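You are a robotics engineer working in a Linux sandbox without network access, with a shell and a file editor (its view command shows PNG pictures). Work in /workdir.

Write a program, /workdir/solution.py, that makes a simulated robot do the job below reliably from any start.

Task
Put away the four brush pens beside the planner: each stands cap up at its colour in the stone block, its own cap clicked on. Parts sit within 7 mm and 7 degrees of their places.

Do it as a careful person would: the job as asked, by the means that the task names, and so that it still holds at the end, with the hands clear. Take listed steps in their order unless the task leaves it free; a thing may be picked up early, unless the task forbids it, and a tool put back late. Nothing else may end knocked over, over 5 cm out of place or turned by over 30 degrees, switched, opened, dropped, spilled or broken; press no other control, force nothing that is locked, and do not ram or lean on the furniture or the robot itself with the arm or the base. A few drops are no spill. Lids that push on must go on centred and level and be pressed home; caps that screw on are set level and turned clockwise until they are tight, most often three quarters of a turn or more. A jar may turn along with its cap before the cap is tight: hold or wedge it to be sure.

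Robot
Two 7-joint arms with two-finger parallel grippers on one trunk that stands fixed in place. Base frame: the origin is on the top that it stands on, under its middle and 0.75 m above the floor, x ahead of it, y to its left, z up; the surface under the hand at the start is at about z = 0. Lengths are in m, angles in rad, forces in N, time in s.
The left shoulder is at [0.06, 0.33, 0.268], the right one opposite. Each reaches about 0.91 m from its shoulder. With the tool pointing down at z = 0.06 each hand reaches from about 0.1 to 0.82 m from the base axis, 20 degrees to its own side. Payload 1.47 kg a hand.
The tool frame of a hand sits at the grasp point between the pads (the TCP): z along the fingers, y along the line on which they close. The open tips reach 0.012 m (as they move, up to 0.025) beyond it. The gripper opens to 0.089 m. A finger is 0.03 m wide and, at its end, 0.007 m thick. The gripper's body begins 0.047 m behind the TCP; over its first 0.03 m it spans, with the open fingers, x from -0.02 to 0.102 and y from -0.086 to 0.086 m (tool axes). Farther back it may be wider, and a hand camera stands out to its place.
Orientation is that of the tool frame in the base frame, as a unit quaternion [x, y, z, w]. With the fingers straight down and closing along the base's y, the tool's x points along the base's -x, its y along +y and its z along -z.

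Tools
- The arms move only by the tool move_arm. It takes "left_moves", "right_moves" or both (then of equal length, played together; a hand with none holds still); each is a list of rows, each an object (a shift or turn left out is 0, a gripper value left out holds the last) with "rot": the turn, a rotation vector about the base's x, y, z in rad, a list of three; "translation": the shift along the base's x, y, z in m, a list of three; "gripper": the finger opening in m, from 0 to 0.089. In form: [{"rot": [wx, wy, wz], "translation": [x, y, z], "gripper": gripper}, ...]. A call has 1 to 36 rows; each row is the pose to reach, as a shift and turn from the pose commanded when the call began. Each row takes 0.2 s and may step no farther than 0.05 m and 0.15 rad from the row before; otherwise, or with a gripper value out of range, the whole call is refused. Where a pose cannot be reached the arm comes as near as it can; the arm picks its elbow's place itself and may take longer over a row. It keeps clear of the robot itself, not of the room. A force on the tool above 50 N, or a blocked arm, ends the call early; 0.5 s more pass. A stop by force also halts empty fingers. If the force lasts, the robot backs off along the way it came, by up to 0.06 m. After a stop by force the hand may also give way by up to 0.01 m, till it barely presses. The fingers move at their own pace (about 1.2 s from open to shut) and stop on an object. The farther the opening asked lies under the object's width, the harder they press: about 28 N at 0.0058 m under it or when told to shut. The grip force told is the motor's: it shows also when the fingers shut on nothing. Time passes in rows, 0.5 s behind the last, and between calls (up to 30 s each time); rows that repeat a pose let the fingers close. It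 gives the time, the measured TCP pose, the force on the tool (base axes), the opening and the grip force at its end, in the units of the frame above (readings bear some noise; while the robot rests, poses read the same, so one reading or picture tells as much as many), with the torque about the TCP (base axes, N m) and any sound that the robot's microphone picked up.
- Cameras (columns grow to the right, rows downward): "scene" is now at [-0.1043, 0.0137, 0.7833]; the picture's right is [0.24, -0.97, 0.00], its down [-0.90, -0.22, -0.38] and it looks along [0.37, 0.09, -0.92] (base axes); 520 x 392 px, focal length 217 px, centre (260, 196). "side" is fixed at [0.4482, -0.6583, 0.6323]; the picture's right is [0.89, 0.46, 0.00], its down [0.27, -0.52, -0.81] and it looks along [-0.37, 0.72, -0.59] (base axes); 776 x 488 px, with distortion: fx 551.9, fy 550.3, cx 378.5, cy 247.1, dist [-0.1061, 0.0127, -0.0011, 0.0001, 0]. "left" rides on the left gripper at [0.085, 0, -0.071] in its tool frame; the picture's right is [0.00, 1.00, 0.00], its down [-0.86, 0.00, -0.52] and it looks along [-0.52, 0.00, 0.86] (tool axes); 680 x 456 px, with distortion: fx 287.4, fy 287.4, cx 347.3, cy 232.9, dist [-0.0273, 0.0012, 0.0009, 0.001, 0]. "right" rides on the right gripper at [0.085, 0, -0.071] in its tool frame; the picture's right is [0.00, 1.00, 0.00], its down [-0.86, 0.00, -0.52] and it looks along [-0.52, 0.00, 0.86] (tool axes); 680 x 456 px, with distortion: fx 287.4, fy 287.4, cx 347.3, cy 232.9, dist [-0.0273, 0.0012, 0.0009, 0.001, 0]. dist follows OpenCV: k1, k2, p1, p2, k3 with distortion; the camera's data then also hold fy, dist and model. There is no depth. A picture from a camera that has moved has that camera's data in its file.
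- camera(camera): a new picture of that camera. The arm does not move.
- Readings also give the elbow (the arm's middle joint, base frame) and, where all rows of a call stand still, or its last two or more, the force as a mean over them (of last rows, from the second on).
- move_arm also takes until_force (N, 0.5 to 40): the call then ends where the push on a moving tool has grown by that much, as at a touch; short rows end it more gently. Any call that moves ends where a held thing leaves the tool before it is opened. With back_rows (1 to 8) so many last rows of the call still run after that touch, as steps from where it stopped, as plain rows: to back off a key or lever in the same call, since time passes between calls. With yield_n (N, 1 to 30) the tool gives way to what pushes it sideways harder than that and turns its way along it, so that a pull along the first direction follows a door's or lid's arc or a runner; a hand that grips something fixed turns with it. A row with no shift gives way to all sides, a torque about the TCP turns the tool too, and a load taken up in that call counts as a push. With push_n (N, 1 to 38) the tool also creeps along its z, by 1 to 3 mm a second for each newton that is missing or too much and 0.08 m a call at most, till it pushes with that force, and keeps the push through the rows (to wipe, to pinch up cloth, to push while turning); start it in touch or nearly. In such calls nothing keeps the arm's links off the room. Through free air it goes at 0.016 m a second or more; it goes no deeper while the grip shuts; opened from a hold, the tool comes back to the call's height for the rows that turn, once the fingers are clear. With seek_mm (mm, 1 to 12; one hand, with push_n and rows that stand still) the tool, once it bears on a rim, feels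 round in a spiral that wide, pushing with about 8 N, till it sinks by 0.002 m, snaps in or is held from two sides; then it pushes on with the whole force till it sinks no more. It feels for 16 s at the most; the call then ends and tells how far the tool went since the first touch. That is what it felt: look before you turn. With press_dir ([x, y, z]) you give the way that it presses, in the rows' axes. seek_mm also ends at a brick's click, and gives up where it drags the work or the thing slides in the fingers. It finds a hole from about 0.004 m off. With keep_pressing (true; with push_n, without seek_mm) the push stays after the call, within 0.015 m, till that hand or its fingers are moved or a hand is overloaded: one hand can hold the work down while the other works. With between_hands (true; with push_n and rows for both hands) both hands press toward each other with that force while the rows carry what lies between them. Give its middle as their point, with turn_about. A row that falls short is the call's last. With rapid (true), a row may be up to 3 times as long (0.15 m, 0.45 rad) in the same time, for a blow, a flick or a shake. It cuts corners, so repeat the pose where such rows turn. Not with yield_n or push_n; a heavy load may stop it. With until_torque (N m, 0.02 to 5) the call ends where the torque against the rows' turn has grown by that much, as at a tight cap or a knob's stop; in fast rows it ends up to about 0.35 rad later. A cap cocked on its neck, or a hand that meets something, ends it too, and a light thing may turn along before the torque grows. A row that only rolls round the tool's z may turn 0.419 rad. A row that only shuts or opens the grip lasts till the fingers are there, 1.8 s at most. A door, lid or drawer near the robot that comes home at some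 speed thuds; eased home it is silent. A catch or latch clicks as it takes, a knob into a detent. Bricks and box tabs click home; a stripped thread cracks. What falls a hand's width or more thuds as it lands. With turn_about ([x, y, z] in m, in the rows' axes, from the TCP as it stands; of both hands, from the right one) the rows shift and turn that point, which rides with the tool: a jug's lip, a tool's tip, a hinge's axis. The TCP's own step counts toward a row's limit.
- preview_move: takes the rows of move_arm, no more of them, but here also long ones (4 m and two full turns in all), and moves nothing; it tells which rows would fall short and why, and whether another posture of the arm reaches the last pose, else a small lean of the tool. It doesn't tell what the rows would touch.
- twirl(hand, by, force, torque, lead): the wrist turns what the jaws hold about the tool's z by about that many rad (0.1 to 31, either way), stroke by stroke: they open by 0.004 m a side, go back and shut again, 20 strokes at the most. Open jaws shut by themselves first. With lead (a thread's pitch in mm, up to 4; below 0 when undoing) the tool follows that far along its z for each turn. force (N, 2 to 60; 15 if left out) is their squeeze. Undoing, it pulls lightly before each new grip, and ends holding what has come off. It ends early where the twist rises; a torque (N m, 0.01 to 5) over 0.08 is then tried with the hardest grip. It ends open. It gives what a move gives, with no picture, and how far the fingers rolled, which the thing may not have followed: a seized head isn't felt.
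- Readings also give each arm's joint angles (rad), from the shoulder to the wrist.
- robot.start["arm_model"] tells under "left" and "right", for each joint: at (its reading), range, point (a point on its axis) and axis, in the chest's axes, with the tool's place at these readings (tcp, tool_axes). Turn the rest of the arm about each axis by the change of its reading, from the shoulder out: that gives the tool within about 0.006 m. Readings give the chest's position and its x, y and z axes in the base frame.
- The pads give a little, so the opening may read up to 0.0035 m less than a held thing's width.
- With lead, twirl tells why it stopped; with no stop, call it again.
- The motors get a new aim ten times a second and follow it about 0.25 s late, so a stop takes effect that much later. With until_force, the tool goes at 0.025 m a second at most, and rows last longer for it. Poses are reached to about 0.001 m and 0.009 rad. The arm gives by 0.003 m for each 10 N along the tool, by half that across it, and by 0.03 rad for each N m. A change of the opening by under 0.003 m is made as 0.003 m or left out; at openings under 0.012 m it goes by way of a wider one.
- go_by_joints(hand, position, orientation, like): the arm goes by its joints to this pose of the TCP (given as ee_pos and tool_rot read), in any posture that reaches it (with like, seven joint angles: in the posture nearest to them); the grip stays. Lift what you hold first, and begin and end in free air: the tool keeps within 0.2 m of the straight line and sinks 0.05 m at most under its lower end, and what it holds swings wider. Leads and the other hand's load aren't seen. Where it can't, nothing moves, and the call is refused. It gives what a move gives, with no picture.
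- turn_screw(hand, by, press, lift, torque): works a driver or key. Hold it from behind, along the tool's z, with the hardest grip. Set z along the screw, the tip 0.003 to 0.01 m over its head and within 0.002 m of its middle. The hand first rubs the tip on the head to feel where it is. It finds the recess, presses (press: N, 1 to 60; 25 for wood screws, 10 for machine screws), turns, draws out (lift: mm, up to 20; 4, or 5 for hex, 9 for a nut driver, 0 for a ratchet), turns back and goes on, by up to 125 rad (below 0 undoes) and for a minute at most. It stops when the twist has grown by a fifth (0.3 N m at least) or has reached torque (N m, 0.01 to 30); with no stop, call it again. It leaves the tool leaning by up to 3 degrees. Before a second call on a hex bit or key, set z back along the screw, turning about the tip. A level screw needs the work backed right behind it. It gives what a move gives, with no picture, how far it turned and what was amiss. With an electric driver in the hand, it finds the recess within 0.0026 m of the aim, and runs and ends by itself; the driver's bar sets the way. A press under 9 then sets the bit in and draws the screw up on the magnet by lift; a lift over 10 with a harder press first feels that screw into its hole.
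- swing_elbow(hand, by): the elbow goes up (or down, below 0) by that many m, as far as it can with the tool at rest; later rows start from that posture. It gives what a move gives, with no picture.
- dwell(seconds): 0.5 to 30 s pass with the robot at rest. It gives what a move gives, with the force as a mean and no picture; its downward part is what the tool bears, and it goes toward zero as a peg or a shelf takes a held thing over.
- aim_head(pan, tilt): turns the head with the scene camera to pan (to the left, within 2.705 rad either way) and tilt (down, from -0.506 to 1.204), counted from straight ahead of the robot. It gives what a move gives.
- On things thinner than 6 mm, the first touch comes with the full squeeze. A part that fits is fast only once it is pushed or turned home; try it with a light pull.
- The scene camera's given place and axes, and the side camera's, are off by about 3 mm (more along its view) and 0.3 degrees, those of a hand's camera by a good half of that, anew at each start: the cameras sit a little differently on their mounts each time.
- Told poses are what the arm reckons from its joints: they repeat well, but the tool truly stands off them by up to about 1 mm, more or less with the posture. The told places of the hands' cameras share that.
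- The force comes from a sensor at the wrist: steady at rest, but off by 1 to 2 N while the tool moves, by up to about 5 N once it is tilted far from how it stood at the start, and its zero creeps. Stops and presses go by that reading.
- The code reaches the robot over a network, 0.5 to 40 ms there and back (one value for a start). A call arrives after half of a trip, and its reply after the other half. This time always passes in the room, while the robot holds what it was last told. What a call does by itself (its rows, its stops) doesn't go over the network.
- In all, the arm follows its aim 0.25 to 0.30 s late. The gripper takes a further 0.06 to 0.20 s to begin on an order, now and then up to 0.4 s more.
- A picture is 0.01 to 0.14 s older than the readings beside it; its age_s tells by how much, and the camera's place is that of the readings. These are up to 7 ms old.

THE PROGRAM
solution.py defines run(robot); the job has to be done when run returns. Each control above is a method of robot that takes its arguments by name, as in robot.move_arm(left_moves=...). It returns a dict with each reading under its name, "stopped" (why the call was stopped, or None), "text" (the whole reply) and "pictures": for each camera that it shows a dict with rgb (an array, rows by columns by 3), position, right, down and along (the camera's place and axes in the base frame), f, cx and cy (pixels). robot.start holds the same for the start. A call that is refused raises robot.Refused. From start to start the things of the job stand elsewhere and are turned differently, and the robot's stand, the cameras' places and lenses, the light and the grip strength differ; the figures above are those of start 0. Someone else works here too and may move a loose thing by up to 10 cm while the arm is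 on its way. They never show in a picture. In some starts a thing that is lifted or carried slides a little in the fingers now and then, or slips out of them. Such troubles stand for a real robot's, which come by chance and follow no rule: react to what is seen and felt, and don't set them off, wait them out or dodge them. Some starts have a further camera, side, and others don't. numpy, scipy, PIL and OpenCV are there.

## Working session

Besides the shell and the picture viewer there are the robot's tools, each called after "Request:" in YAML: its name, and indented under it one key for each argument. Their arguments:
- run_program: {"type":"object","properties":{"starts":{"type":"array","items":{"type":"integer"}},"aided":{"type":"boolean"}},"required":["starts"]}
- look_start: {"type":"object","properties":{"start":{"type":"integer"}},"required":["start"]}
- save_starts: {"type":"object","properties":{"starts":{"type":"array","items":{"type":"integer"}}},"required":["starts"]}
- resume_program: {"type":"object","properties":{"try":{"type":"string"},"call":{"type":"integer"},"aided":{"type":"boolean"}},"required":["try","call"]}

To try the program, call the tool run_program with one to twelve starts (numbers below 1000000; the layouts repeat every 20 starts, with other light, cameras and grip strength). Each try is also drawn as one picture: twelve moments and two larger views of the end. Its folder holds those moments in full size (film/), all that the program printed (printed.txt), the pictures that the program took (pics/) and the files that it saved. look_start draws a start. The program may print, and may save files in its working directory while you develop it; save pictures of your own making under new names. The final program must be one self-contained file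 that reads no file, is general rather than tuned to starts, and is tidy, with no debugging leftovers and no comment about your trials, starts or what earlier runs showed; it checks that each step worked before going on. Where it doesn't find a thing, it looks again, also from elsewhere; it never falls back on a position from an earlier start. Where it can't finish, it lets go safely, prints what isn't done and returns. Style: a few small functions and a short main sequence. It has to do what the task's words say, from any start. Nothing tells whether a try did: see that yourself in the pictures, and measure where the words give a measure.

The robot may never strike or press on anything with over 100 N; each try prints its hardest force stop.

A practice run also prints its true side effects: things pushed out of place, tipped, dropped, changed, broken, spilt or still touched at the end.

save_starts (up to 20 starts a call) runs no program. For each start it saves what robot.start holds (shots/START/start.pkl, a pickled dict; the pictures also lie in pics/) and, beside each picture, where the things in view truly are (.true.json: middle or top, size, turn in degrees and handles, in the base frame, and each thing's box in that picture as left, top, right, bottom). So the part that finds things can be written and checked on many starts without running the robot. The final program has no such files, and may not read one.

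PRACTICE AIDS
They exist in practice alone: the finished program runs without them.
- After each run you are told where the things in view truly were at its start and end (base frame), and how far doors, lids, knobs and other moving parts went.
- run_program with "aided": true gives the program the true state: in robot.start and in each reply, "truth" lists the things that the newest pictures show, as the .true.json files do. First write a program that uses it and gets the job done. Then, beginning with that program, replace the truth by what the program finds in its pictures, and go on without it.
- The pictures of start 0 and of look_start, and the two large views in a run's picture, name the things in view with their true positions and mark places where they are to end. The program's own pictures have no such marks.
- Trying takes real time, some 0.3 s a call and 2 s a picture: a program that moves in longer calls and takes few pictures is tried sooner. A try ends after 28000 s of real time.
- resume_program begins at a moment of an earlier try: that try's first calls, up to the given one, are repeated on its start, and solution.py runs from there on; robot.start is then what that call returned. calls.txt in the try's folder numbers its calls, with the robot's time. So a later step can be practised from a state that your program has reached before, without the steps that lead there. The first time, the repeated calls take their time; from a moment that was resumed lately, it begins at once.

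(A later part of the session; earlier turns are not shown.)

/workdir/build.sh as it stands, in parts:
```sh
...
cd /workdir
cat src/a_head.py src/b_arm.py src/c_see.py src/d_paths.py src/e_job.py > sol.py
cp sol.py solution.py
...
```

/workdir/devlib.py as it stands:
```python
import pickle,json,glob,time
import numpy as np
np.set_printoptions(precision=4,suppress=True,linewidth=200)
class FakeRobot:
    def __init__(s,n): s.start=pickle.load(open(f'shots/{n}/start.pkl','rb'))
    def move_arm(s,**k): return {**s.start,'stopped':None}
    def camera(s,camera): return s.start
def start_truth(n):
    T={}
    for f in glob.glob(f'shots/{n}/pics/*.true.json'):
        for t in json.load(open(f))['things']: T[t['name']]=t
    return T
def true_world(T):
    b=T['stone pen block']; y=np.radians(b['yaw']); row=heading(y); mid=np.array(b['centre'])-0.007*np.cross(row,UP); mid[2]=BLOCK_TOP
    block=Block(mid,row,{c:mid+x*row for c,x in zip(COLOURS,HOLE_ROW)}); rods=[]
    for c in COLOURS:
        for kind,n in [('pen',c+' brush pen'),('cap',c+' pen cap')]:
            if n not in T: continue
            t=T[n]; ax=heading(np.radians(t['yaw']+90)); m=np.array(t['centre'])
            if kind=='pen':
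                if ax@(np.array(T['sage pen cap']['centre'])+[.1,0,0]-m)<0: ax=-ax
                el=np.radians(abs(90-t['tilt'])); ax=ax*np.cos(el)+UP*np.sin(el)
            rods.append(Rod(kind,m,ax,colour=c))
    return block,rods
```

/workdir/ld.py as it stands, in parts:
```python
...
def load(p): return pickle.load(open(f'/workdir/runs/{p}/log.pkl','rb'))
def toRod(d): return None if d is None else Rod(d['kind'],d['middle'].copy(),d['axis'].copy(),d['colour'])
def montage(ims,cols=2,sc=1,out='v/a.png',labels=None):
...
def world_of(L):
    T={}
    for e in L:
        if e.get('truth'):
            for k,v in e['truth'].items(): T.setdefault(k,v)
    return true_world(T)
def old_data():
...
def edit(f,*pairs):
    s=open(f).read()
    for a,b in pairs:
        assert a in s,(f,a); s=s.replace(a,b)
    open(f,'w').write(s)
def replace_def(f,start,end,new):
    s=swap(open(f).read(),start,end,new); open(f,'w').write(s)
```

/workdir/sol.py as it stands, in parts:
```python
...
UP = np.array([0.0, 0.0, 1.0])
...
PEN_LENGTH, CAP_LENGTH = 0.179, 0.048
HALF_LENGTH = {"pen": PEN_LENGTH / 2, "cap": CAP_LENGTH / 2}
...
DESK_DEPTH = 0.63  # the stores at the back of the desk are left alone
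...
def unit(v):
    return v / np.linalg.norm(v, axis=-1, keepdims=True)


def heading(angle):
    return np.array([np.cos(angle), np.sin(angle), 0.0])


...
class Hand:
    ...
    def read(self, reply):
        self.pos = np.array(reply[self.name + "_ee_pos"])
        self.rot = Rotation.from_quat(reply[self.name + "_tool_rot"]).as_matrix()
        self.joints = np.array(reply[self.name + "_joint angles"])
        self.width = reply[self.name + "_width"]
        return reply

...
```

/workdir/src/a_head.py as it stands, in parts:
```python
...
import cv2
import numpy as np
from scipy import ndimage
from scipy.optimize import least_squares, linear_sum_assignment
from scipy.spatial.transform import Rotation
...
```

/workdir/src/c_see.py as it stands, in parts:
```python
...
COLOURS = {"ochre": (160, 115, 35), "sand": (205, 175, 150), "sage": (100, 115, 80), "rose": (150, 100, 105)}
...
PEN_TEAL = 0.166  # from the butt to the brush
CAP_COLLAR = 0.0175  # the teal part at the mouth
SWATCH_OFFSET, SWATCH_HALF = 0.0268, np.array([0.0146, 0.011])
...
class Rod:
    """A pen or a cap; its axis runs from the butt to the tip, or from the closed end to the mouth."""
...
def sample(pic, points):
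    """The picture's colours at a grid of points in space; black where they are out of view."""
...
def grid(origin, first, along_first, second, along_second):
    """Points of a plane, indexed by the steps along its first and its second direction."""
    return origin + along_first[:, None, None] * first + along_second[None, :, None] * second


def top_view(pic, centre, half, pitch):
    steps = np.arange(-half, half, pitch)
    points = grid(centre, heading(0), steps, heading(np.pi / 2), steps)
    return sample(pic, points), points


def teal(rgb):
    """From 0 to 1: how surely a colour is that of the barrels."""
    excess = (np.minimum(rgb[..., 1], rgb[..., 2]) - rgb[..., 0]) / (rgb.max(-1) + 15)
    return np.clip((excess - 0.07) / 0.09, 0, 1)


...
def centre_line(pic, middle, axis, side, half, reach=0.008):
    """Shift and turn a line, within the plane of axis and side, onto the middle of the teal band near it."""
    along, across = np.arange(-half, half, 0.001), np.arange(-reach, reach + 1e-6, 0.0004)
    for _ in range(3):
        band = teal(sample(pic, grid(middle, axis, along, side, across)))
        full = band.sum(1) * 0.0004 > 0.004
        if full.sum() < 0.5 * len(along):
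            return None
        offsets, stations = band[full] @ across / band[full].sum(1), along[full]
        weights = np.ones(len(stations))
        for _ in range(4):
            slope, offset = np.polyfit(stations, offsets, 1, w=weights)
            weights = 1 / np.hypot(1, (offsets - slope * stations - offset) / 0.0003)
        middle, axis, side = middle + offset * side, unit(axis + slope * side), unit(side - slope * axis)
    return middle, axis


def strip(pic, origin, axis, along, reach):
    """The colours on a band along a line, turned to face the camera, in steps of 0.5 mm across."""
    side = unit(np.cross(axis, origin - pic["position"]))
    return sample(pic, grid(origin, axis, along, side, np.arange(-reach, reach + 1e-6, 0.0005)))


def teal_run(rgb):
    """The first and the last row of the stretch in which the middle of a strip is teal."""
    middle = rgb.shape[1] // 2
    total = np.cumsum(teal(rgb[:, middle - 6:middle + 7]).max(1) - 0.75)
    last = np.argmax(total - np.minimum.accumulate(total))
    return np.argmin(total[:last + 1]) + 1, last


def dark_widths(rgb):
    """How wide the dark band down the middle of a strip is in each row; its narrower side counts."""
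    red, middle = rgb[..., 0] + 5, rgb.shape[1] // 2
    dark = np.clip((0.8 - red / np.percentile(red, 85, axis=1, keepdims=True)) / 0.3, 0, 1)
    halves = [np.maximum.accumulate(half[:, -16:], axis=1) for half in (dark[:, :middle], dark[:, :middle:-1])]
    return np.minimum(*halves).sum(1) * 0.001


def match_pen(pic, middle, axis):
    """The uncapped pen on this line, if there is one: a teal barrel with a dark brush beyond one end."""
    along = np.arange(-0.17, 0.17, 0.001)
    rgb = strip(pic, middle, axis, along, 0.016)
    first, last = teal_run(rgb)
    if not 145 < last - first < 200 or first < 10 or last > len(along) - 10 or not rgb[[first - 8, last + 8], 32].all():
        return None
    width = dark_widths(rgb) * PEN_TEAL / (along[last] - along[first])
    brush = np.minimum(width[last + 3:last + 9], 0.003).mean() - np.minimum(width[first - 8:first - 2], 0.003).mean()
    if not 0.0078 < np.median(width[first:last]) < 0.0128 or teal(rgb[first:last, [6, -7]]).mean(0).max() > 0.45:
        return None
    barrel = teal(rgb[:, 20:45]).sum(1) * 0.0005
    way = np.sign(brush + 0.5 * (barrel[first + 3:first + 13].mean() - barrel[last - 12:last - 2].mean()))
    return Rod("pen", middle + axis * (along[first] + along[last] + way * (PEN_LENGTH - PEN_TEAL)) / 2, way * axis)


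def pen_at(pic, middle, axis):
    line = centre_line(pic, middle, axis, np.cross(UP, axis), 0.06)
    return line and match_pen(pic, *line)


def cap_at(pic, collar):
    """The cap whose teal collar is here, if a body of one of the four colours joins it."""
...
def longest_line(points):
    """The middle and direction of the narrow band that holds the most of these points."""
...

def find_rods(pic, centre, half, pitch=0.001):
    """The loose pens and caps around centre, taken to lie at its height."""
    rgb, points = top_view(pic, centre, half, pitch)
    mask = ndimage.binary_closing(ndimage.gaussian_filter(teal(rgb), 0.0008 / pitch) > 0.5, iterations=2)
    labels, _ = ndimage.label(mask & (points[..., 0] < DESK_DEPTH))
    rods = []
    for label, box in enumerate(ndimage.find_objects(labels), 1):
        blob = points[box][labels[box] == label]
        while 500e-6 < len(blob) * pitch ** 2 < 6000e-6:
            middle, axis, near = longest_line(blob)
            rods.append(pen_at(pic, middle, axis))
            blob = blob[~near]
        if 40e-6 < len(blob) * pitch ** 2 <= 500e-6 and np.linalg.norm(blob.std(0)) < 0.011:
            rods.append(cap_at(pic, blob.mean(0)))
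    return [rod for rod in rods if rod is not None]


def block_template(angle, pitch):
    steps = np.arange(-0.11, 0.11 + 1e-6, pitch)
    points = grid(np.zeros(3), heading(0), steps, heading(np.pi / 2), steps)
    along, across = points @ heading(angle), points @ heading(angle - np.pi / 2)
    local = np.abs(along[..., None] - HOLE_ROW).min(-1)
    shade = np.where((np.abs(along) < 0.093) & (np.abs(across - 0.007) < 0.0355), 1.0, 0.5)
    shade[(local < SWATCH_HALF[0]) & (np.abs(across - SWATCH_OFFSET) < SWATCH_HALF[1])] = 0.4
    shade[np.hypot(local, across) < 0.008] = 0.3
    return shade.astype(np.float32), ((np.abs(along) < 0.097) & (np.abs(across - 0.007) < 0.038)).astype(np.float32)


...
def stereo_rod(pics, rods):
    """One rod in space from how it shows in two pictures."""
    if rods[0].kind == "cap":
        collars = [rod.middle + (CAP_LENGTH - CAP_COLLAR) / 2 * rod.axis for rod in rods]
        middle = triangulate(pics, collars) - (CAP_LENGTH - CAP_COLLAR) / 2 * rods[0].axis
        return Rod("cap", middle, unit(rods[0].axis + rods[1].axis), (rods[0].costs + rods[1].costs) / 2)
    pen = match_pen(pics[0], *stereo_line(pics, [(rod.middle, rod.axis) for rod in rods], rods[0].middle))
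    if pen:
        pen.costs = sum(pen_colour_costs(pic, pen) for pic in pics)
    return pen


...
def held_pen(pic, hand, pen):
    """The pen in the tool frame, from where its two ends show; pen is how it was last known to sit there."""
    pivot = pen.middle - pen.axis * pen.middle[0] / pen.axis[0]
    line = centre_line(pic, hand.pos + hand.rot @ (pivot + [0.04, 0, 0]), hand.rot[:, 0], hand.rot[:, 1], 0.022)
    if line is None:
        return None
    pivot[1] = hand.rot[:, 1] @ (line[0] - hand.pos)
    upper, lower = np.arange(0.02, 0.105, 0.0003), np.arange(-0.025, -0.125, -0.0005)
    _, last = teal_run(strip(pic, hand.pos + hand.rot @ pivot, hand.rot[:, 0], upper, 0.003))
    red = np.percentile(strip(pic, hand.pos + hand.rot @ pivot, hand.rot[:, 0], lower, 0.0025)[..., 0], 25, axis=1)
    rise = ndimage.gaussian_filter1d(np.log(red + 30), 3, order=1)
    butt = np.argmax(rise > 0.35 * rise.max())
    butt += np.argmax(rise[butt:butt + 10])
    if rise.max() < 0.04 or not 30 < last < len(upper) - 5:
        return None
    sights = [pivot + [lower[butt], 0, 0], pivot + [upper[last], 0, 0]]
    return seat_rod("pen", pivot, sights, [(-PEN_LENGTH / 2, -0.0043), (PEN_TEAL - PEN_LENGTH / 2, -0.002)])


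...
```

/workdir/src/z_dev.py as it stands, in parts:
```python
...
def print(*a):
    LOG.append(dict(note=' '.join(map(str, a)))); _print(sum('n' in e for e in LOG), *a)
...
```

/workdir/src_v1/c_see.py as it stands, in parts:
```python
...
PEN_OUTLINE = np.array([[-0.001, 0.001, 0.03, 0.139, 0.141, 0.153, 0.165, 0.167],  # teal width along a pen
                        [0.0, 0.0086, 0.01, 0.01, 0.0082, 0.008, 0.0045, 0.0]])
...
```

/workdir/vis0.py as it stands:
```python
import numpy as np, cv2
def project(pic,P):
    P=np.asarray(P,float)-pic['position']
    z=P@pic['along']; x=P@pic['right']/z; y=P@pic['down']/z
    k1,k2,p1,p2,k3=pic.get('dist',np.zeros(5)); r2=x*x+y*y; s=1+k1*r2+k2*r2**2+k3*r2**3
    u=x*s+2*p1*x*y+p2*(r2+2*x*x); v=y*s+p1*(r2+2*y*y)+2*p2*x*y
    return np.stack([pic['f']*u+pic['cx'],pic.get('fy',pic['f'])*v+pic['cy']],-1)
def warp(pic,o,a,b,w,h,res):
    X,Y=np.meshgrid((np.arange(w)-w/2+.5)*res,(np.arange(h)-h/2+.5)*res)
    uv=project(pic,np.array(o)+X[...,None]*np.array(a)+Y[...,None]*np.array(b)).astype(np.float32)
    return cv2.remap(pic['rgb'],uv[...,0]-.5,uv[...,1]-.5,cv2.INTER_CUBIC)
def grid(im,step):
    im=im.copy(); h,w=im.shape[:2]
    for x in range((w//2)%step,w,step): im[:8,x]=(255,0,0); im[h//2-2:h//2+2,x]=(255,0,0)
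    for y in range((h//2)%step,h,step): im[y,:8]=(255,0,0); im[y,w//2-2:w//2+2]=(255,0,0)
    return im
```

View /workdir/v/a.png

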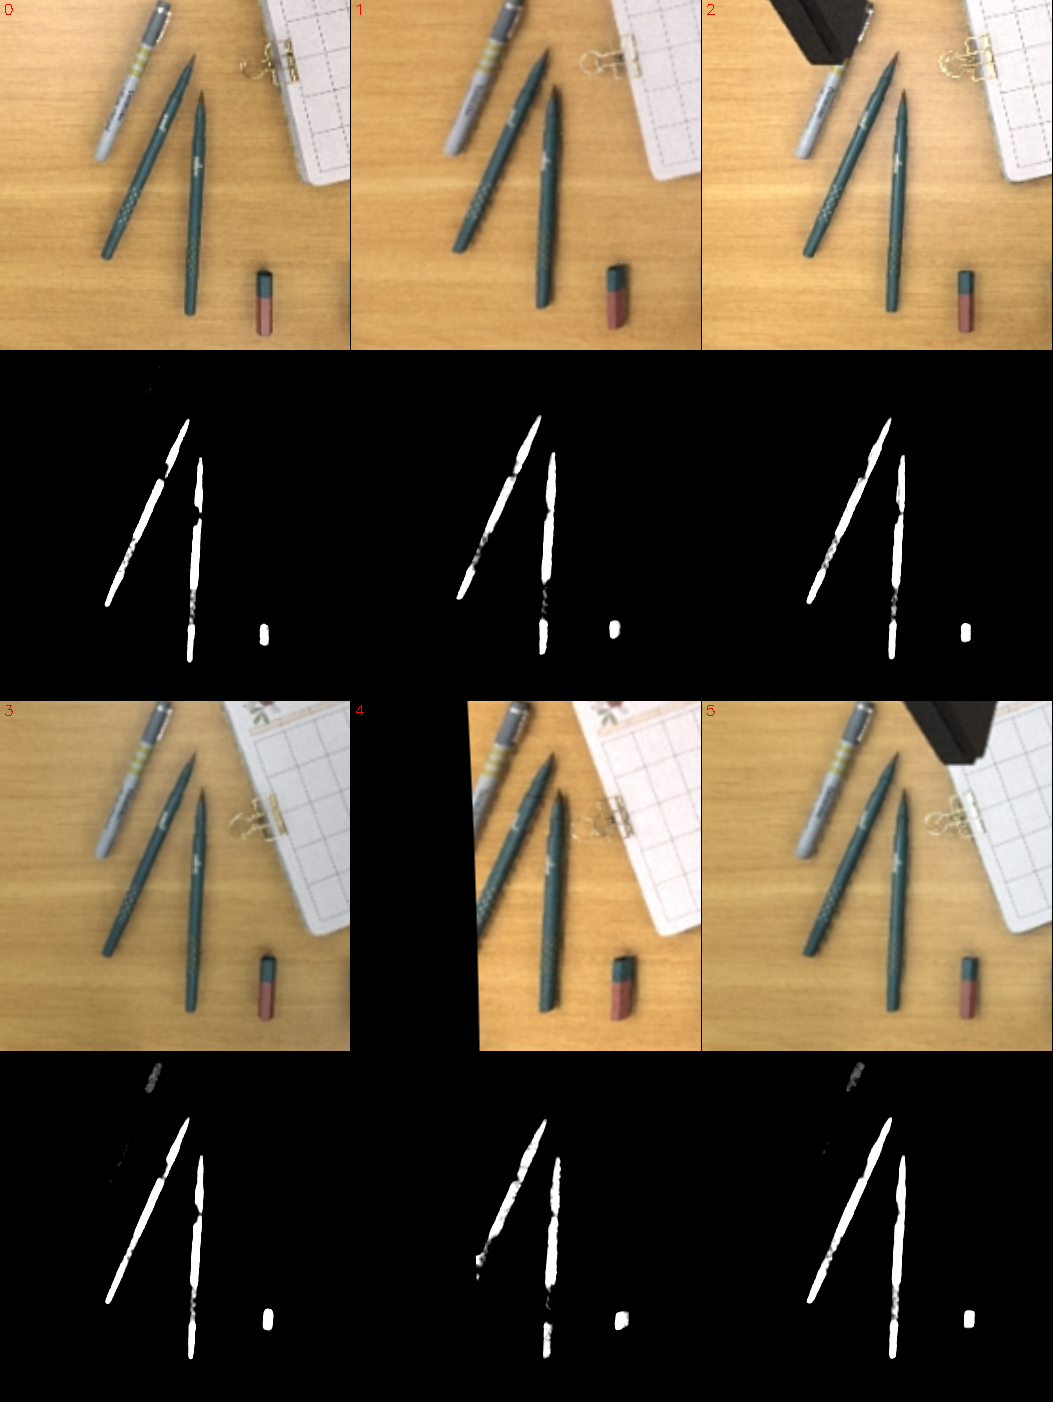

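```bash
cd /workdir && cat >> ld.py <<'EOF'
def calls_of(run,fn):
    """(n, entry, truth so far) for the logged calls of a function"""
    T={}; n=0; out=[]
    for e in load(run):
        n=e.get('n',n); T={**T,**(e.get('truth') or {})}
        if e.get('fn')==fn: out.append((n,e,T))
    return out
def project(pic,p):
    rel=p-pic['position']; d=rel@pic['along']
    return np.array([pic['f']*(rel@pic['right'])/d+pic['cx'],pic['f']*(rel@pic['down'])/d+pic['cy']])
def lying(T):
    return {k:v for k,v in T.items() if ('brush pen' in k or 'pen cap' in k) and v['centre'][2]<0.07}
def runs(*pre): return sorted(r for r in os.listdir('runs') if r.startswith(pre) and os.path.exists(f'runs/{r}/log.pkl'))
def get_pic(run,n): return list([e for e in load(run) if e.get('n')==n][0]['reply']['pictures'].values())[0]
EOF
cat > ev_rods.py <<'EOF'
exec(open('ld.py').read())
from multiprocessing import Pool
def one(run):
    out=[]; seen=set(); tot=np.zeros(4,int)
    for n,e,T in calls_of(run,'find_rods'):
        pic,centre,half=e['args'][:3]; key=tuple(np.round(pic['position'],2))
        if key in seen: continue
        seen.add(key); rods=find_rods(*e['args']); TT=lying(T); msg=[]
        for k,v in TT.items():
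            kind='cap' if 'cap' in k else 'pen'; c=np.array(v['centre']); ax=heading(np.radians(v['yaw']+90))*(HALF_LENGTH[kind]+0.012)
            uv=np.array([project(pic,c+s*ax) for s in (-1,0,1)])
            vis=(uv[:,0]>5).all()&(uv[:,0]<675).all()&(uv[:,1]>5).all()&(uv[:,1]<(290 if half>.3 else 400)).all()
            if half<.3 and np.linalg.norm((c-centre)[:2])>0.03: continue
            hit=[r for r in rods if r.kind==kind and np.linalg.norm((r.middle-c)[:2])<0.02]
            if vis: tot[0]+=1
            if vis and not hit: msg.append('miss '+k); tot[1]+=1
            if hit and kind=='cap' and (list(COLOURS)[hit[0].costs.argmin()] not in k or hit[0].axis@ax<0.95*np.linalg.norm(ax)): msg.append('wrong '+k); tot[3]+=1
        for r in rods:
            if not any(('cap' in k)==(r.kind=='cap') and np.linalg.norm((r.middle-v['centre'])[:2])<0.025 for k,v in TT.items()): msg.append(f'ghost {r.kind} {(r.middle[:2]*1e3).round()}'); tot[2]+=1
        if msg: out.append(f"{run} {n}{'S' if half>.3 else 'I'} "+'; '.join(msg))
    return out,tot
with Pool(2) as p: R=p.map(one,runs(*sys.argv[1:]))
for o,_ in R:
    if o: print('\n'.join(o))
print('visible, missed, ghosts, wrong',sum(t for _,t in R))
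EOF
cat > t.py <<'EOF'
exec(open('ld.py').read())
replace_def('src/c_see.py','def teal_run','def dark_widths','''def teal_run(rgb, also=0):
    """The first and the last row of the stretch in which the middle of a strip is teal, or which also counts."""
    middle = rgb.shape[1] // 2
    total = np.cumsum(np.maximum(teal(rgb[:, middle - 6:middle + 7]).max(1), also) - 0.75)
    last = np.argmax(total - np.minimum.accumulate(total))
    return np.argmin(total[:last + 1]) + 1, last


''')
edit('src/c_see.py',("    first, last = teal_run(rgb)\n    if not 145","    first, last = teal_run(rgb, also=dark_widths(rgb) > 0.0075)\n    if not 145"),
("if full.sum() < 0.5 * len(along):","if full.sum() < 0.3 * len(along):"))
replace_def('src/c_see.py','def find_rods','def block_template','''def off_pens(points, pens):
    """Those of the points that lie on none of the pens."""
    for pen in pens:
        along = (points - pen.middle) @ pen.axis
        across = np.linalg.norm(points - pen.middle - along[:, None] * pen.axis, axis=1)
        points = points[(np.abs(along) > PEN_LENGTH / 2 + 0.004) | (across > 0.007)]
    return points


def find_rods(pic, centre, half, pitch=0.001):
    """The loose pens and caps around centre, taken to lie at its height."""
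    rgb, points = top_view(pic, centre, half, pitch)
    mask = ndimage.binary_closing(ndimage.gaussian_filter(teal(rgb), 0.0008 / pitch) > 0.5, iterations=2)
    labels, _ = ndimage.label(mask & (points[..., 0] < DESK_DEPTH))
    blobs = [points[box][labels[box] == label] for label, box in enumerate(ndimage.find_objects(labels), 1)]
    pens = []
    for blob in sorted(blobs, key=len, reverse=True):
        blob = off_pens(blob, pens)
        while 200e-6 < len(blob) * pitch ** 2 < 6000e-6:
            middle, axis, near = longest_line(blob)
            pens += filter(None, [pen_at(pic, middle, axis)])
            blob = off_pens(blob[~near], pens)
    rests = [off_pens(blob, pens) for blob in blobs]
    collars = [rest for rest in rests if 40e-6 < len(rest) * pitch ** 2 < 500e-6 and np.linalg.norm(rest.std(0)) < 0.011]
    return pens + list(filter(None, [cap_at(pic, collar.mean(0)) for collar in collars]))


''')
EOF
time python3 ev_rods.py 011 | tail -1; python3 t.py; time python3 ev_rods.py 009 010 011
```

```text
visible, missed, ghosts, wrong [109  10   1   3]
009_start2 6S miss ochre brush pen
009_start2 149I miss ochre brush pen
010_start2 6S miss ochre brush pen
011_start2 7S miss ochre pen cap
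011_start2 10S miss ochre brush pen
011_start2 40I ghost pen [ 357. -191.]; ghost cap [393. -90.]
011_start4 7S miss sage brush pen
011_start5 7S wrong ochre pen cap; wrong rose pen cap
011_start6 7S wrong ochre pen cap
visible, missed, ghosts, wrong [238   6   2   3]
real	0m9.500s
user	0m13.568s
sys	0m0.997s

real	0m17.263s
user	0m27.714s
sys	0m1.999s
```

```bash
cd /workdir && cat > t.py <<'EOF'
exec(open('ld.py').read())
ims=[];lab=[]
for run,n,k,idx in [('009_start2',6,'ochre brush pen',0),('009_start2',149,'ochre brush pen',0),('009_start2',149,'ochre brush pen',1),('011_start2',7,'ochre pen cap',0),('011_start2',10,'ochre brush pen',0),('011_start2',40,'rose brush pen',0),('011_start2',40,'rose brush pen',1),('011_start4',7,'sage brush pen',0),('011_start5',7,'ochre pen cap',0)]:
    _,e,T=[c for c in calls_of(run,'find_rods') if c[0]==n][idx]; c=np.array(T[k]['centre'])
    rgb,pts=top_view(e['args'][0],c,0.11,0.0007); ims.append(rgb[::-1,::-1]); lab.append(f'{run} {n} {k}')
    if k=='ochre pen cap':
        print([(r.kind,r.middle.round(3),r.costs.round(2)) for r in find_rods(*e['args']) if r.kind=='cap'])
montage(ims,3,1,labels=lab)
EOF
python3 t.py
```

```text
[('cap', array([0.205, 0.221, 0.005]), array([0.78, 0.89, 0.33, 0.08])), ('cap', array([ 0.251, -0.284,  0.005]), array([1.27, 0.02, 1.05, 0.82])), ('cap', array([0.345, 0.066, 0.005]), array([0.78, 1.08, 0.04, 0.41]))]
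[('cap', array([0.206, 0.145, 0.005]), array([0.45, 0.95, 0.41, 0.36])), ('cap', array([0.215, 0.217, 0.005]), array([0.7 , 1.29, 0.39, 0.47])), ('cap', array([ 0.252, -0.287,  0.005]), array([1.24, 0.05, 1.01, 0.79])), ('cap', array([0.32 , 0.078, 0.005]), array([0.78, 1.08, 0.03, 0.4 ]))]
```

View /workdir/v/a.png

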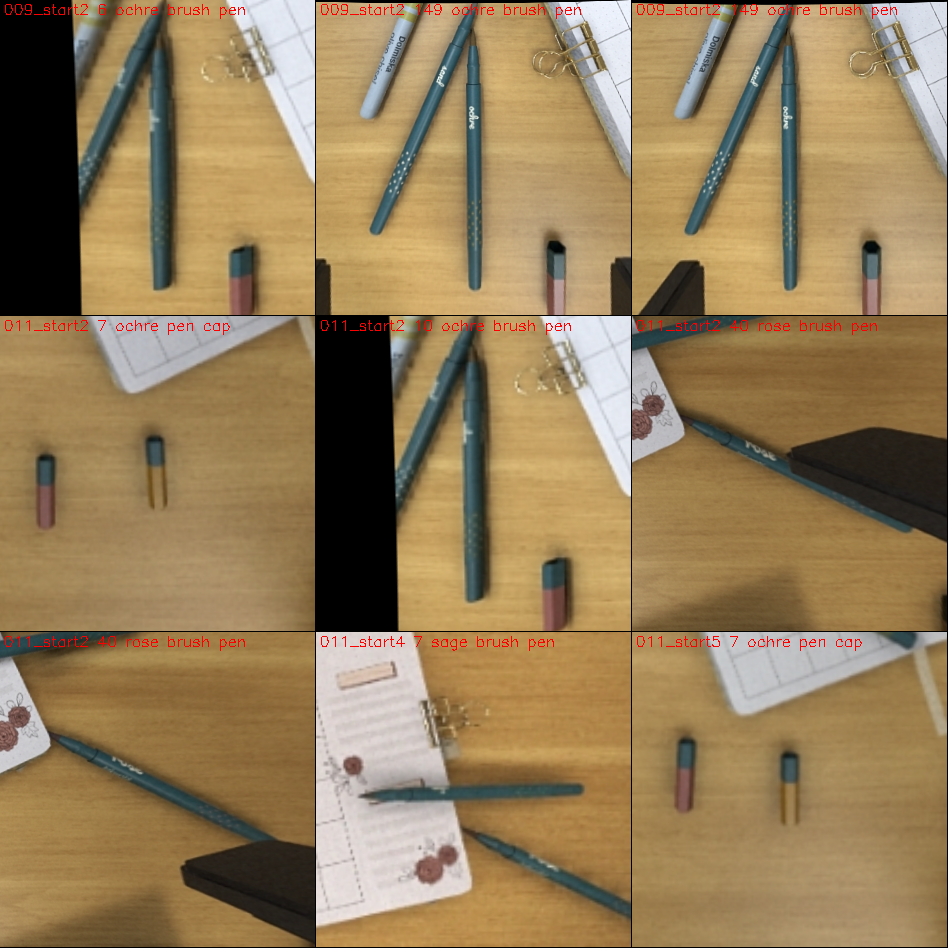

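```bash
cd /workdir && cat > t.py <<'EOF'
exec(open('ld.py').read())
rows={'S':[],'I':[]}
for run in runs('011'):
    blk,rods=world_of(load(run))
    for n,e,T in calls_of(run,'find_rods'):
        if n>50: break
        pic,centre,half=e['args'][:3]
        for r in rods:
            if r.kind!='pen' or (half<.3 and np.linalg.norm(r.middle-centre)>.03): continue
            line=centre_line(pic,r.middle,r.axis,unit(np.cross(UP,r.axis)),0.06)
            if line is None: continue
            rgb=strip(pic,*line,np.arange(-0.11,0.11,0.001),0.016)
            if not rgb[:,32].any(-1).all(): continue
            rows['S' if half>.3 else 'I'].append((dark_widths(rgb)*1e3,teal(rgb[:,26:39]).max(1)))
x=np.arange(-110,110)+89.5
for k,v in rows.items():
    v=np.array(v); print(k,len(v))
    idx=[10,16,19,22,25,30,40,60,70,90,110,130,140,150,158,163,168,173,178,182,186,189,192,195,198,201,206]
    print(' '.join(f'{x[i]:4.0f}' for i in idx))
    for q in (10,50,90): print(' '.join(f'{np.percentile(v[:,0,i],q):4.1f}' for i in idx))
    for q in (10,50): print(' '.join(f'{np.percentile(v[:,1,i],q):4.1f}' for i in idx))
EOF
python3 t.py
```

```text
S 106
 -10   -4   -2    2    4   10   20   40   50   70   90  110  120  130  138  142  148  152  158  162  166  168  172  174  178  180  186
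 0.0  0.0  0.0  3.4  5.9  6.5  7.4  7.8  8.1  8.6  8.3  3.8  1.6  6.7  8.9  7.6  7.2  7.3  6.4  5.6  4.1  2.6  1.6  0.4  0.0  0.0  0.0
 0.0  0.0  2.1  7.2  7.7  8.3  8.9  9.5  9.4  9.5  9.4  8.7  4.7  9.4  9.5  8.4  8.0  8.0  7.2  6.5  5.2  3.8  2.6  1.4  0.2  0.0  0.0
 0.0  0.0  7.0  8.4  8.8  9.3  9.9 10.8 10.4 10.3 10.2 10.1  9.0 10.2 10.4  9.8  9.1  9.1  8.3  7.9  7.0  7.1  7.0  6.3  2.9  0.1  0.0
 0.0  0.0  0.0  0.0  1.0  1.0  1.0  0.6  0.4  1.0  1.0  0.8  0.9  1.0  1.0  1.0  1.0  1.0  1.0  0.7  0.0  0.0  0.0  0.0  0.0  0.0  0.0
 0.0  0.0  0.0  1.0  1.0  1.0  1.0  1.0  1.0  1.0  1.0  1.0  1.0  1.0  1.0  1.0  1.0  1.0  1.0  1.0  0.0  0.0  0.0  0.0  0.0  0.0  0.0
I 7
 -10   -4   -2    2    4   10   20   40   50   70   90  110  120  130  138  142  148  152  158  162  166  168  172  174  178  180  186
 0.0  3.1  7.0  7.4  7.6  8.1  8.4  8.7  9.0  9.5  9.4  7.9  8.3  9.3  8.3  7.7  7.6  7.1  6.1  5.0  3.0  2.2  1.0  0.0  0.0  0.0  0.0
 0.0  6.6  7.7  7.8  7.9  8.4  8.7  9.3  9.3  9.5  9.6  9.0  9.2  9.5  9.0  8.0  7.8  7.5  6.5  5.5  3.2  2.3  1.4  0.0  0.0  0.0  0.0
 0.0  6.9  7.9  8.4  9.0  9.6  9.9 10.3  9.9 10.6 10.6 10.4 10.2 10.3  9.6  8.4  8.5  8.0  7.0  6.0  5.3  6.5  5.2  5.5  3.4  1.5  0.6
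 0.0  0.2  1.0  1.0  1.0  1.0  1.0  1.0  1.0  1.0  1.0  1.0  1.0  1.0  1.0  1.0  1.0  1.0  1.0  1.0  0.0  0.0  0.0  0.0  0.0  0.0  0.0
 0.0  1.0  1.0  1.0  1.0  1.0  1.0  1.0  1.0  1.0  1.0  1.0  1.0  1.0  1.0  1.0  1.0  1.0  1.0  1.0  0.0  0.0  0.0  0.0  0.0  0.0  0.0
```

```bash
cd /workdir && cat > t.py <<'EOF'
exec(open('ld.py').read())
replace_def('src/c_see.py','def teal_run','def dark_widths','''def teal_run(rgb):
    """The last row of the stretch in which the middle of a strip is teal."""
    total = np.cumsum(teal(rgb).max(1) - 0.75)
    return np.argmax(total - np.minimum.accumulate(total))


''')
edit('src/c_see.py',("_, last = teal_run(","last = teal_run("))
replace_def('src/c_see.py','def match_pen','def pen_at','''def match_pen(pic, middle, axis):
    """The uncapped pen on this line, if there is one: a dark band of a pen's outline, teal but for the brush."""
    along = np.arange(-200, 201) * 0.001
    rgb = strip(pic, middle, axis, along, 0.016)
    widths, green = dark_widths(rgb), teal(rgb[:, 26:39]).max(1)
    seen = rgb[:, [20, 44]].any(-1).all(1)
    best = 1.0, None
    for way, scale in itertools.product((1, -1), np.arange(0.94, 1.17, 0.02)):
        stations = way * np.arange(-round(101 * scale), round(101 * scale) + 1) * 0.001 / scale + PEN_LENGTH / 2
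        outline, barrel = np.interp(stations, *PEN_OUTLINE), (stations > 0) & (stations < PEN_TEAL)
        weights = np.where((stations < 0.012) | (stations > 0.15), 3.0, 1.0)
        width, tint, shown = (sliding_window_view(row, len(stations)) for row in (widths / scale, green, seen))
        misfit = (np.minimum(np.abs(width - outline) / 0.004, 1) + np.abs(tint - barrel)) @ weights / weights.sum()
        misfit[~shown.all(1)] = 1.0
        if misfit.min() < best[0]:
            best = misfit.min(), Rod("pen", middle + axis * along[misfit.argmin() + len(stations) // 2], way * axis)
    MIS.append(best[0])
    return best[1] if best[0] < 0.5 else None


''')
edit('src/c_see.py',("CAP_COLLAR =","MIS=[]\nPEN_OUTLINE = 0.001 * np.array([[-3, 0, 30, 138, 142, 153, 166, 178], [0, 8, 9.5, 9.5, 8.3, 7.8, 4.5, 0]])  # along, width\nCAP_COLLAR ="))
edit('src/a_head.py',("import numpy as np\n","import numpy as np\nfrom numpy.lib.stride_tricks import sliding_window_view\n"))
EOF
python3 t.py; cat > t2.py <<'EOF'
exec(open('ld.py').read())
_m=match_pen; OUT=[]
def match_pen(pic,middle,axis):
    r=_m(pic,middle,axis); OUT.append((middle,axis,MIS[-1],r)); return r
good=[];bad=[];err=[]
D=[]
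for run in runs('009','010','011'):
    blk,rods0=world_of(load(run)); seen=set()
    for n,e,T in calls_of(run,'find_rods'):
        key=tuple(np.round(e['args'][0]['position'],2))
        if key in seen: continue
        seen.add(key); D.append((f'{run} {n}',e['args'],[r for r in rods0 if r.kind=='pen' and r.colour+' brush pen' in lying(T)]))
D+=[(r,a,[x for x in rods if x.kind=='pen']) for r,a,rods in old_data() if r[0]=='s']
for name,args,pens in D:
    OUT.clear(); find_rods(*args)
    for m,a,mis,r in OUT:
        on=[p for p in pens if abs(p.axis@a)>.98 and np.linalg.norm(np.cross(p.middle-m,a)[2])<.012 and np.linalg.norm(p.middle-m)<.1]
        if r is not None and on:
            d=(r.middle-on[0].middle)@on[0].axis; good.append(mis)
            if r.axis@on[0].axis<0 or abs(d)>.014: print(name,on[0].colour,'dir',np.sign(r.axis@on[0].axis),'along',round(d*1e3),round(mis,2))
        elif r is not None: print(name,'ghost',r.middle.round(3),round(mis,2))
        else: (err if on else bad).append(round(float(mis),2))
print(len(good),np.percentile(good,[10,50,90,97,100]),'\nrejected true',sorted(err),'\nrejected other',sorted(bad)[:20])
EOF
time python3 t2.py
```

```text
009_start2 3 ochre dir -1.0 along -15 0.31
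009_start2 6 ochre dir -1.0 along -1 0.43
009_start2 9 ochre dir -1.0 along -13 0.34
009_start2 15 sand dir -1.0 along -18 0.42
009_start2 15 ochre dir -1.0 along -13 0.28
009_start2 15 sand dir -1.0 along -18 0.35
009_start2 15 ochre dir -1.0 along -13 0.28
009_start2 29 ochre dir -1.0 along -13 0.28
009_start2 36 rose dir -1.0 along -12 0.36
009_start2 43 ochre dir -1.0 along -13 0.27
009_start2 149 sand dir -1.0 along -20 0.36
009_start2 149 ochre dir -1.0 along -13 0.33
009_start2 212 sand dir -1.0 along -19 0.4
009_start2 212 ochre dir -1.0 along -14 0.33
009_start3 192 ochre dir -1.0 along -26 0.5
010_start2 3 ochre dir -1.0 along -15 0.28
010_start2 6 ochre dir -1.0 along -2 0.43
010_start2 9 ochre dir -1.0 along -11 0.34
010_start2 15 sand dir -1.0 along -17 0.42
010_start2 15 ochre dir -1.0 along -13 0.28
010_start2 15 sand dir -1.0 along -18 0.34
010_start2 15 ochre dir -1.0 along -13 0.29
010_start2 29 ochre dir -1.0 along -13 0.27
010_start2 29 ochre dir -1.0 along -13 0.28
010_start2 36 rose dir -1.0 along -13 0.27
010_start2 43 ochre dir -1.0 along -14 0.28
010_start2 43 ochre dir -1.0 along -13 0.26
010_start2 115 rose dir -1.0 along -11 0.46
011_start2 7 ochre dir -1.0 along -13 0.29
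011_start2 10 ochre dir -1.0 along 0 0.45
011_start2 13 ochre dir -1.0 along -11 0.32
011_start2 19 sand dir -1.0 along -18 0.43
011_start2 19 ochre dir -1.0 along -16 0.27
011_start2 19 sand dir -1.0 along -16 0.29
011_start2 19 ochre dir -1.0 along -17 0.36
011_start2 33 ochre dir -1.0 along -16 0.28
011_start2 33 ochre dir -1.0 along -17 0.36
011_start2 40 ghost [ 0.467 -0.068  0.006] 0.26
011_start2 40 rose dir -1.0 along -23 0.5
011_start4 10 ochre dir -1.0 along -11 0.35
011_start5 57 ghost [ 0.429 -0.064  0.006] 0.21
011_start5 64 sand dir -1.0 along -17 0.48
011_start5 64 sand dir -1.0 along -16 0.37
011_start6 10 ochre dir -1.0 along -12 0.28
011_start6 19 sand dir -1.0 along -21 0.33
011_start6 19 sand dir -1.0 along -20 0.39
011_start6 32 ghost [ 0.441 -0.058  0.006] 0.27
s0l ghost [0.682 0.326 0.006] 0.39
s0l ghost [0.682 0.201 0.006] 0.33
s0l ghost [0.684 0.263 0.006] 0.43
s0l ghost [0.668 0.222 0.006] 0.39
s0l ghost [0.683 0.242 0.006] 0.42
s0l ghost [0.667 0.305 0.006] 0.43
s0l ghost [0.669 0.284 0.006] 0.21
s0r ghost [0.687 0.274 0.006] 0.47
s2r ghost [ 0.463 -0.065  0.006] 0.15
s6r ghost [ 0.442 -0.052  0.006] 0.18
s8l ghost [ 0.479 -0.069  0.006] 0.3
s8r ghost [ 0.477 -0.055  0.006] 0.16
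s11l ghost [ 0.446 -0.061  0.006] 0.19
s13r ghost [0.675 0.246 0.006] 0.45
s15r ghost [ 0.482 -0.032  0.006] 0.22
s16r ghost [ 0.458 -0.069  0.006] 0.14
s19l ghost [0.681 0.237 0.006] 0.45
s19r ghost [0.686 0.224 0.006] 0.49
260 [0.1266 0.2186 0.3628 0.4379 0.498 ] 
rejected true [0.51, 0.52, 0.53, 0.55, 0.57, 0.58, 0.59, 0.6, 0.6, 0.6, 0.62, 0.65, 0.68, 0.68, 0.69, 0.69, 0.7, 0.71, 0.71, 0.72, 0.73, 0.76, 0.77, 0.78, 0.78, 0.78, 0.79, 0.79, 0.81, 0.81, 0.81, 0.81, 0.81, 0.81, 0.82, 0.83, 0.83, 0.84, 0.86, 0.86, 0.86, 0.87, 0.87, 0.87, 0.87, 0.87, 0.87, 0.89, 0.9, 0.9, 0.9, 0.91, 0.92, 0.92, 0.93, 0.97, 0.97, 0.97, 0.97, 0.98, 0.98, 1.0, 1.0, 1.0, 1.0, 1.0, 1.0, 1.0, 1.0, 1.0, 1.0, 1.0, 1.0, 1.0, 1.0, 1.0, 1.0, 1.0, 1.0, 1.0, 1.0, 1.0, 1.0, 1.0, 1.0, 1.0, 1.0, 1.0, 1.0, 1.0, 1.0, 1.0] 
rejected other [0.5, 0.51, 0.54, 0.57, 0.58, 0.59, 0.61, 0.61, 0.64, 0.64, 0.65, 0.65, 0.66, 0.66, 0.69, 0.7, 0.7, 0.72, 0.78, 0.79]
real	0m46.360s
user	0m44.507s
sys	0m2.988s
```

```bash
cd /workdir && cat > t.py <<'EOF'
exec(open('ld.py').read())
replace_def('src/c_see.py','def match_pen','def pen_at','''def match_pen(pic, middle, axis):
    """The uncapped pen on this line, if there is one: a dark band of a pen's outline, teal but for the brush.
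    One end may be marred by a neighbour."""
    along = np.arange(-200, 201) * 0.001
    rgb = strip(pic, middle, axis, along, 0.016)
    rows = dark_widths(rgb), teal(rgb[:, 26:39]).max(1), ~rgb[:, [20, 44]].any(-1).all(1)
    fits = []
    for way, scale in itertools.product((1, -1), np.arange(0.96, 1.17, 0.02)):
        reach = round(102 * scale)
        stations = PEN_LENGTH / 2 + way * along[200 - reach:201 + reach] / scale
        barrel = (stations > -0.002) & (stations < PEN_TEAL)
        width, tint, unseen = (sliding_window_view(row, len(stations)) for row in rows)
        misfit = np.minimum(np.abs(width / scale - np.interp(stations, *PEN_OUTLINE)) / 0.003, 1) + np.abs(tint - barrel) / 2
        misfit[unseen] = 1.5
        ends = [misfit[:, np.abs(stations - end) < 0.012].mean(1) for end in (0, PEN_TEAL)]
        total = misfit[:, barrel].mean(1) + np.min(ends, 0) + 0.3 * np.max(ends, 0)
        fits.append((total.min(), way, along[total.argmin() + reach], unseen[total.argmin()].any()))
    total, way, shift, cut_off = min(fits)
    MIS.append(total)
    return Rod("pen", middle + shift * axis, way * axis) if total < 1.0 and not cut_off else None


''')
edit('t2.py',("if abs(p.axis@a)>.98","if abs(p.axis@a)>.97"),("[2])<.012","[2])<.02"),("elif r is not None:","elif r is not None and r.middle[0]>.63: pass\n        elif r is not None:"),("sorted(err)","sorted(err)[:30]"))
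EOF
python3 t.py; time python3 t2.py
```

```text
009_start2 36 rose dir -1.0 along -14 1.0
010_start2 36 rose dir -1.0 along -14 0.77
011_start4 10 ochre dir -1.0 along -12 0.85
011_start6 10 ochre dir -1.0 along -8 0.8
218 [0.3381 0.5179 0.7445 0.8723 0.9979] 
rejected true [0.35, 0.37, 0.39, 0.43, 0.44, 0.45, 0.45, 0.45, 0.46, 0.47, 0.48, 0.48, 0.49, 0.5, 0.5, 0.5, 0.5, 0.51, 0.53, 0.53, 0.53, 0.54, 0.55, 0.55, 0.55, 0.56, 0.56, 0.56, 0.56, 0.58] 
rejected other [1.19, 1.2, 1.21, 1.26, 1.27, 1.32, 1.33, 1.36, 1.41, 1.44, 1.48, 1.48, 1.5, 1.51, 1.52, 1.54, 1.57, 1.59, 1.61, 1.63]
real	0m51.459s
user	0m49.797s
sys	0m3.013s
```

```bash
cd /workdir && cat > t.py <<'EOF'
exec(open('ld.py').read())
edit('src/c_see.py',("unseen[total.argmin()].any()","unseen[total.argmin(), 5:-5].any()"))
ims={c:[] for c in COLOURS}
for run in runs('010','011'):
    seen={}
    for n,e,T in calls_of(run,'pen_colour_costs'):
        pic,pen=e['args']; pen=toRod(pen)
        c=min(COLOURS,key=lambda c:np.linalg.norm(np.array(T[c+' brush pen']['centre'])-pen.middle))
        key=(c,pic['position'][2]>0, tuple(np.round(pic['position'],1)))
        if seen.get(c,0)>=1: continue
        seen[c]=1
        side=unit(np.cross(pen.axis,pen.middle-pic['position']))
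        rgb=sample(pic,grid(pen.middle,pen.axis,np.arange(-0.098,0.098,0.0004),side,np.arange(-0.008,0.008,0.0004)))
        ims[c].append(np.clip(rgb.transpose(1,0,2)*1.4,0,255))
N=max(map(len,ims.values())); z=ims['sand'][0]*0
col=lambda c:np.vstack(ims[c]+[z]*(N-len(ims[c])))
montage([col(c) for c in COLOURS],2,1.3,labels=list(COLOURS))
EOF
python3 t.py
```

```text
(no output)
```

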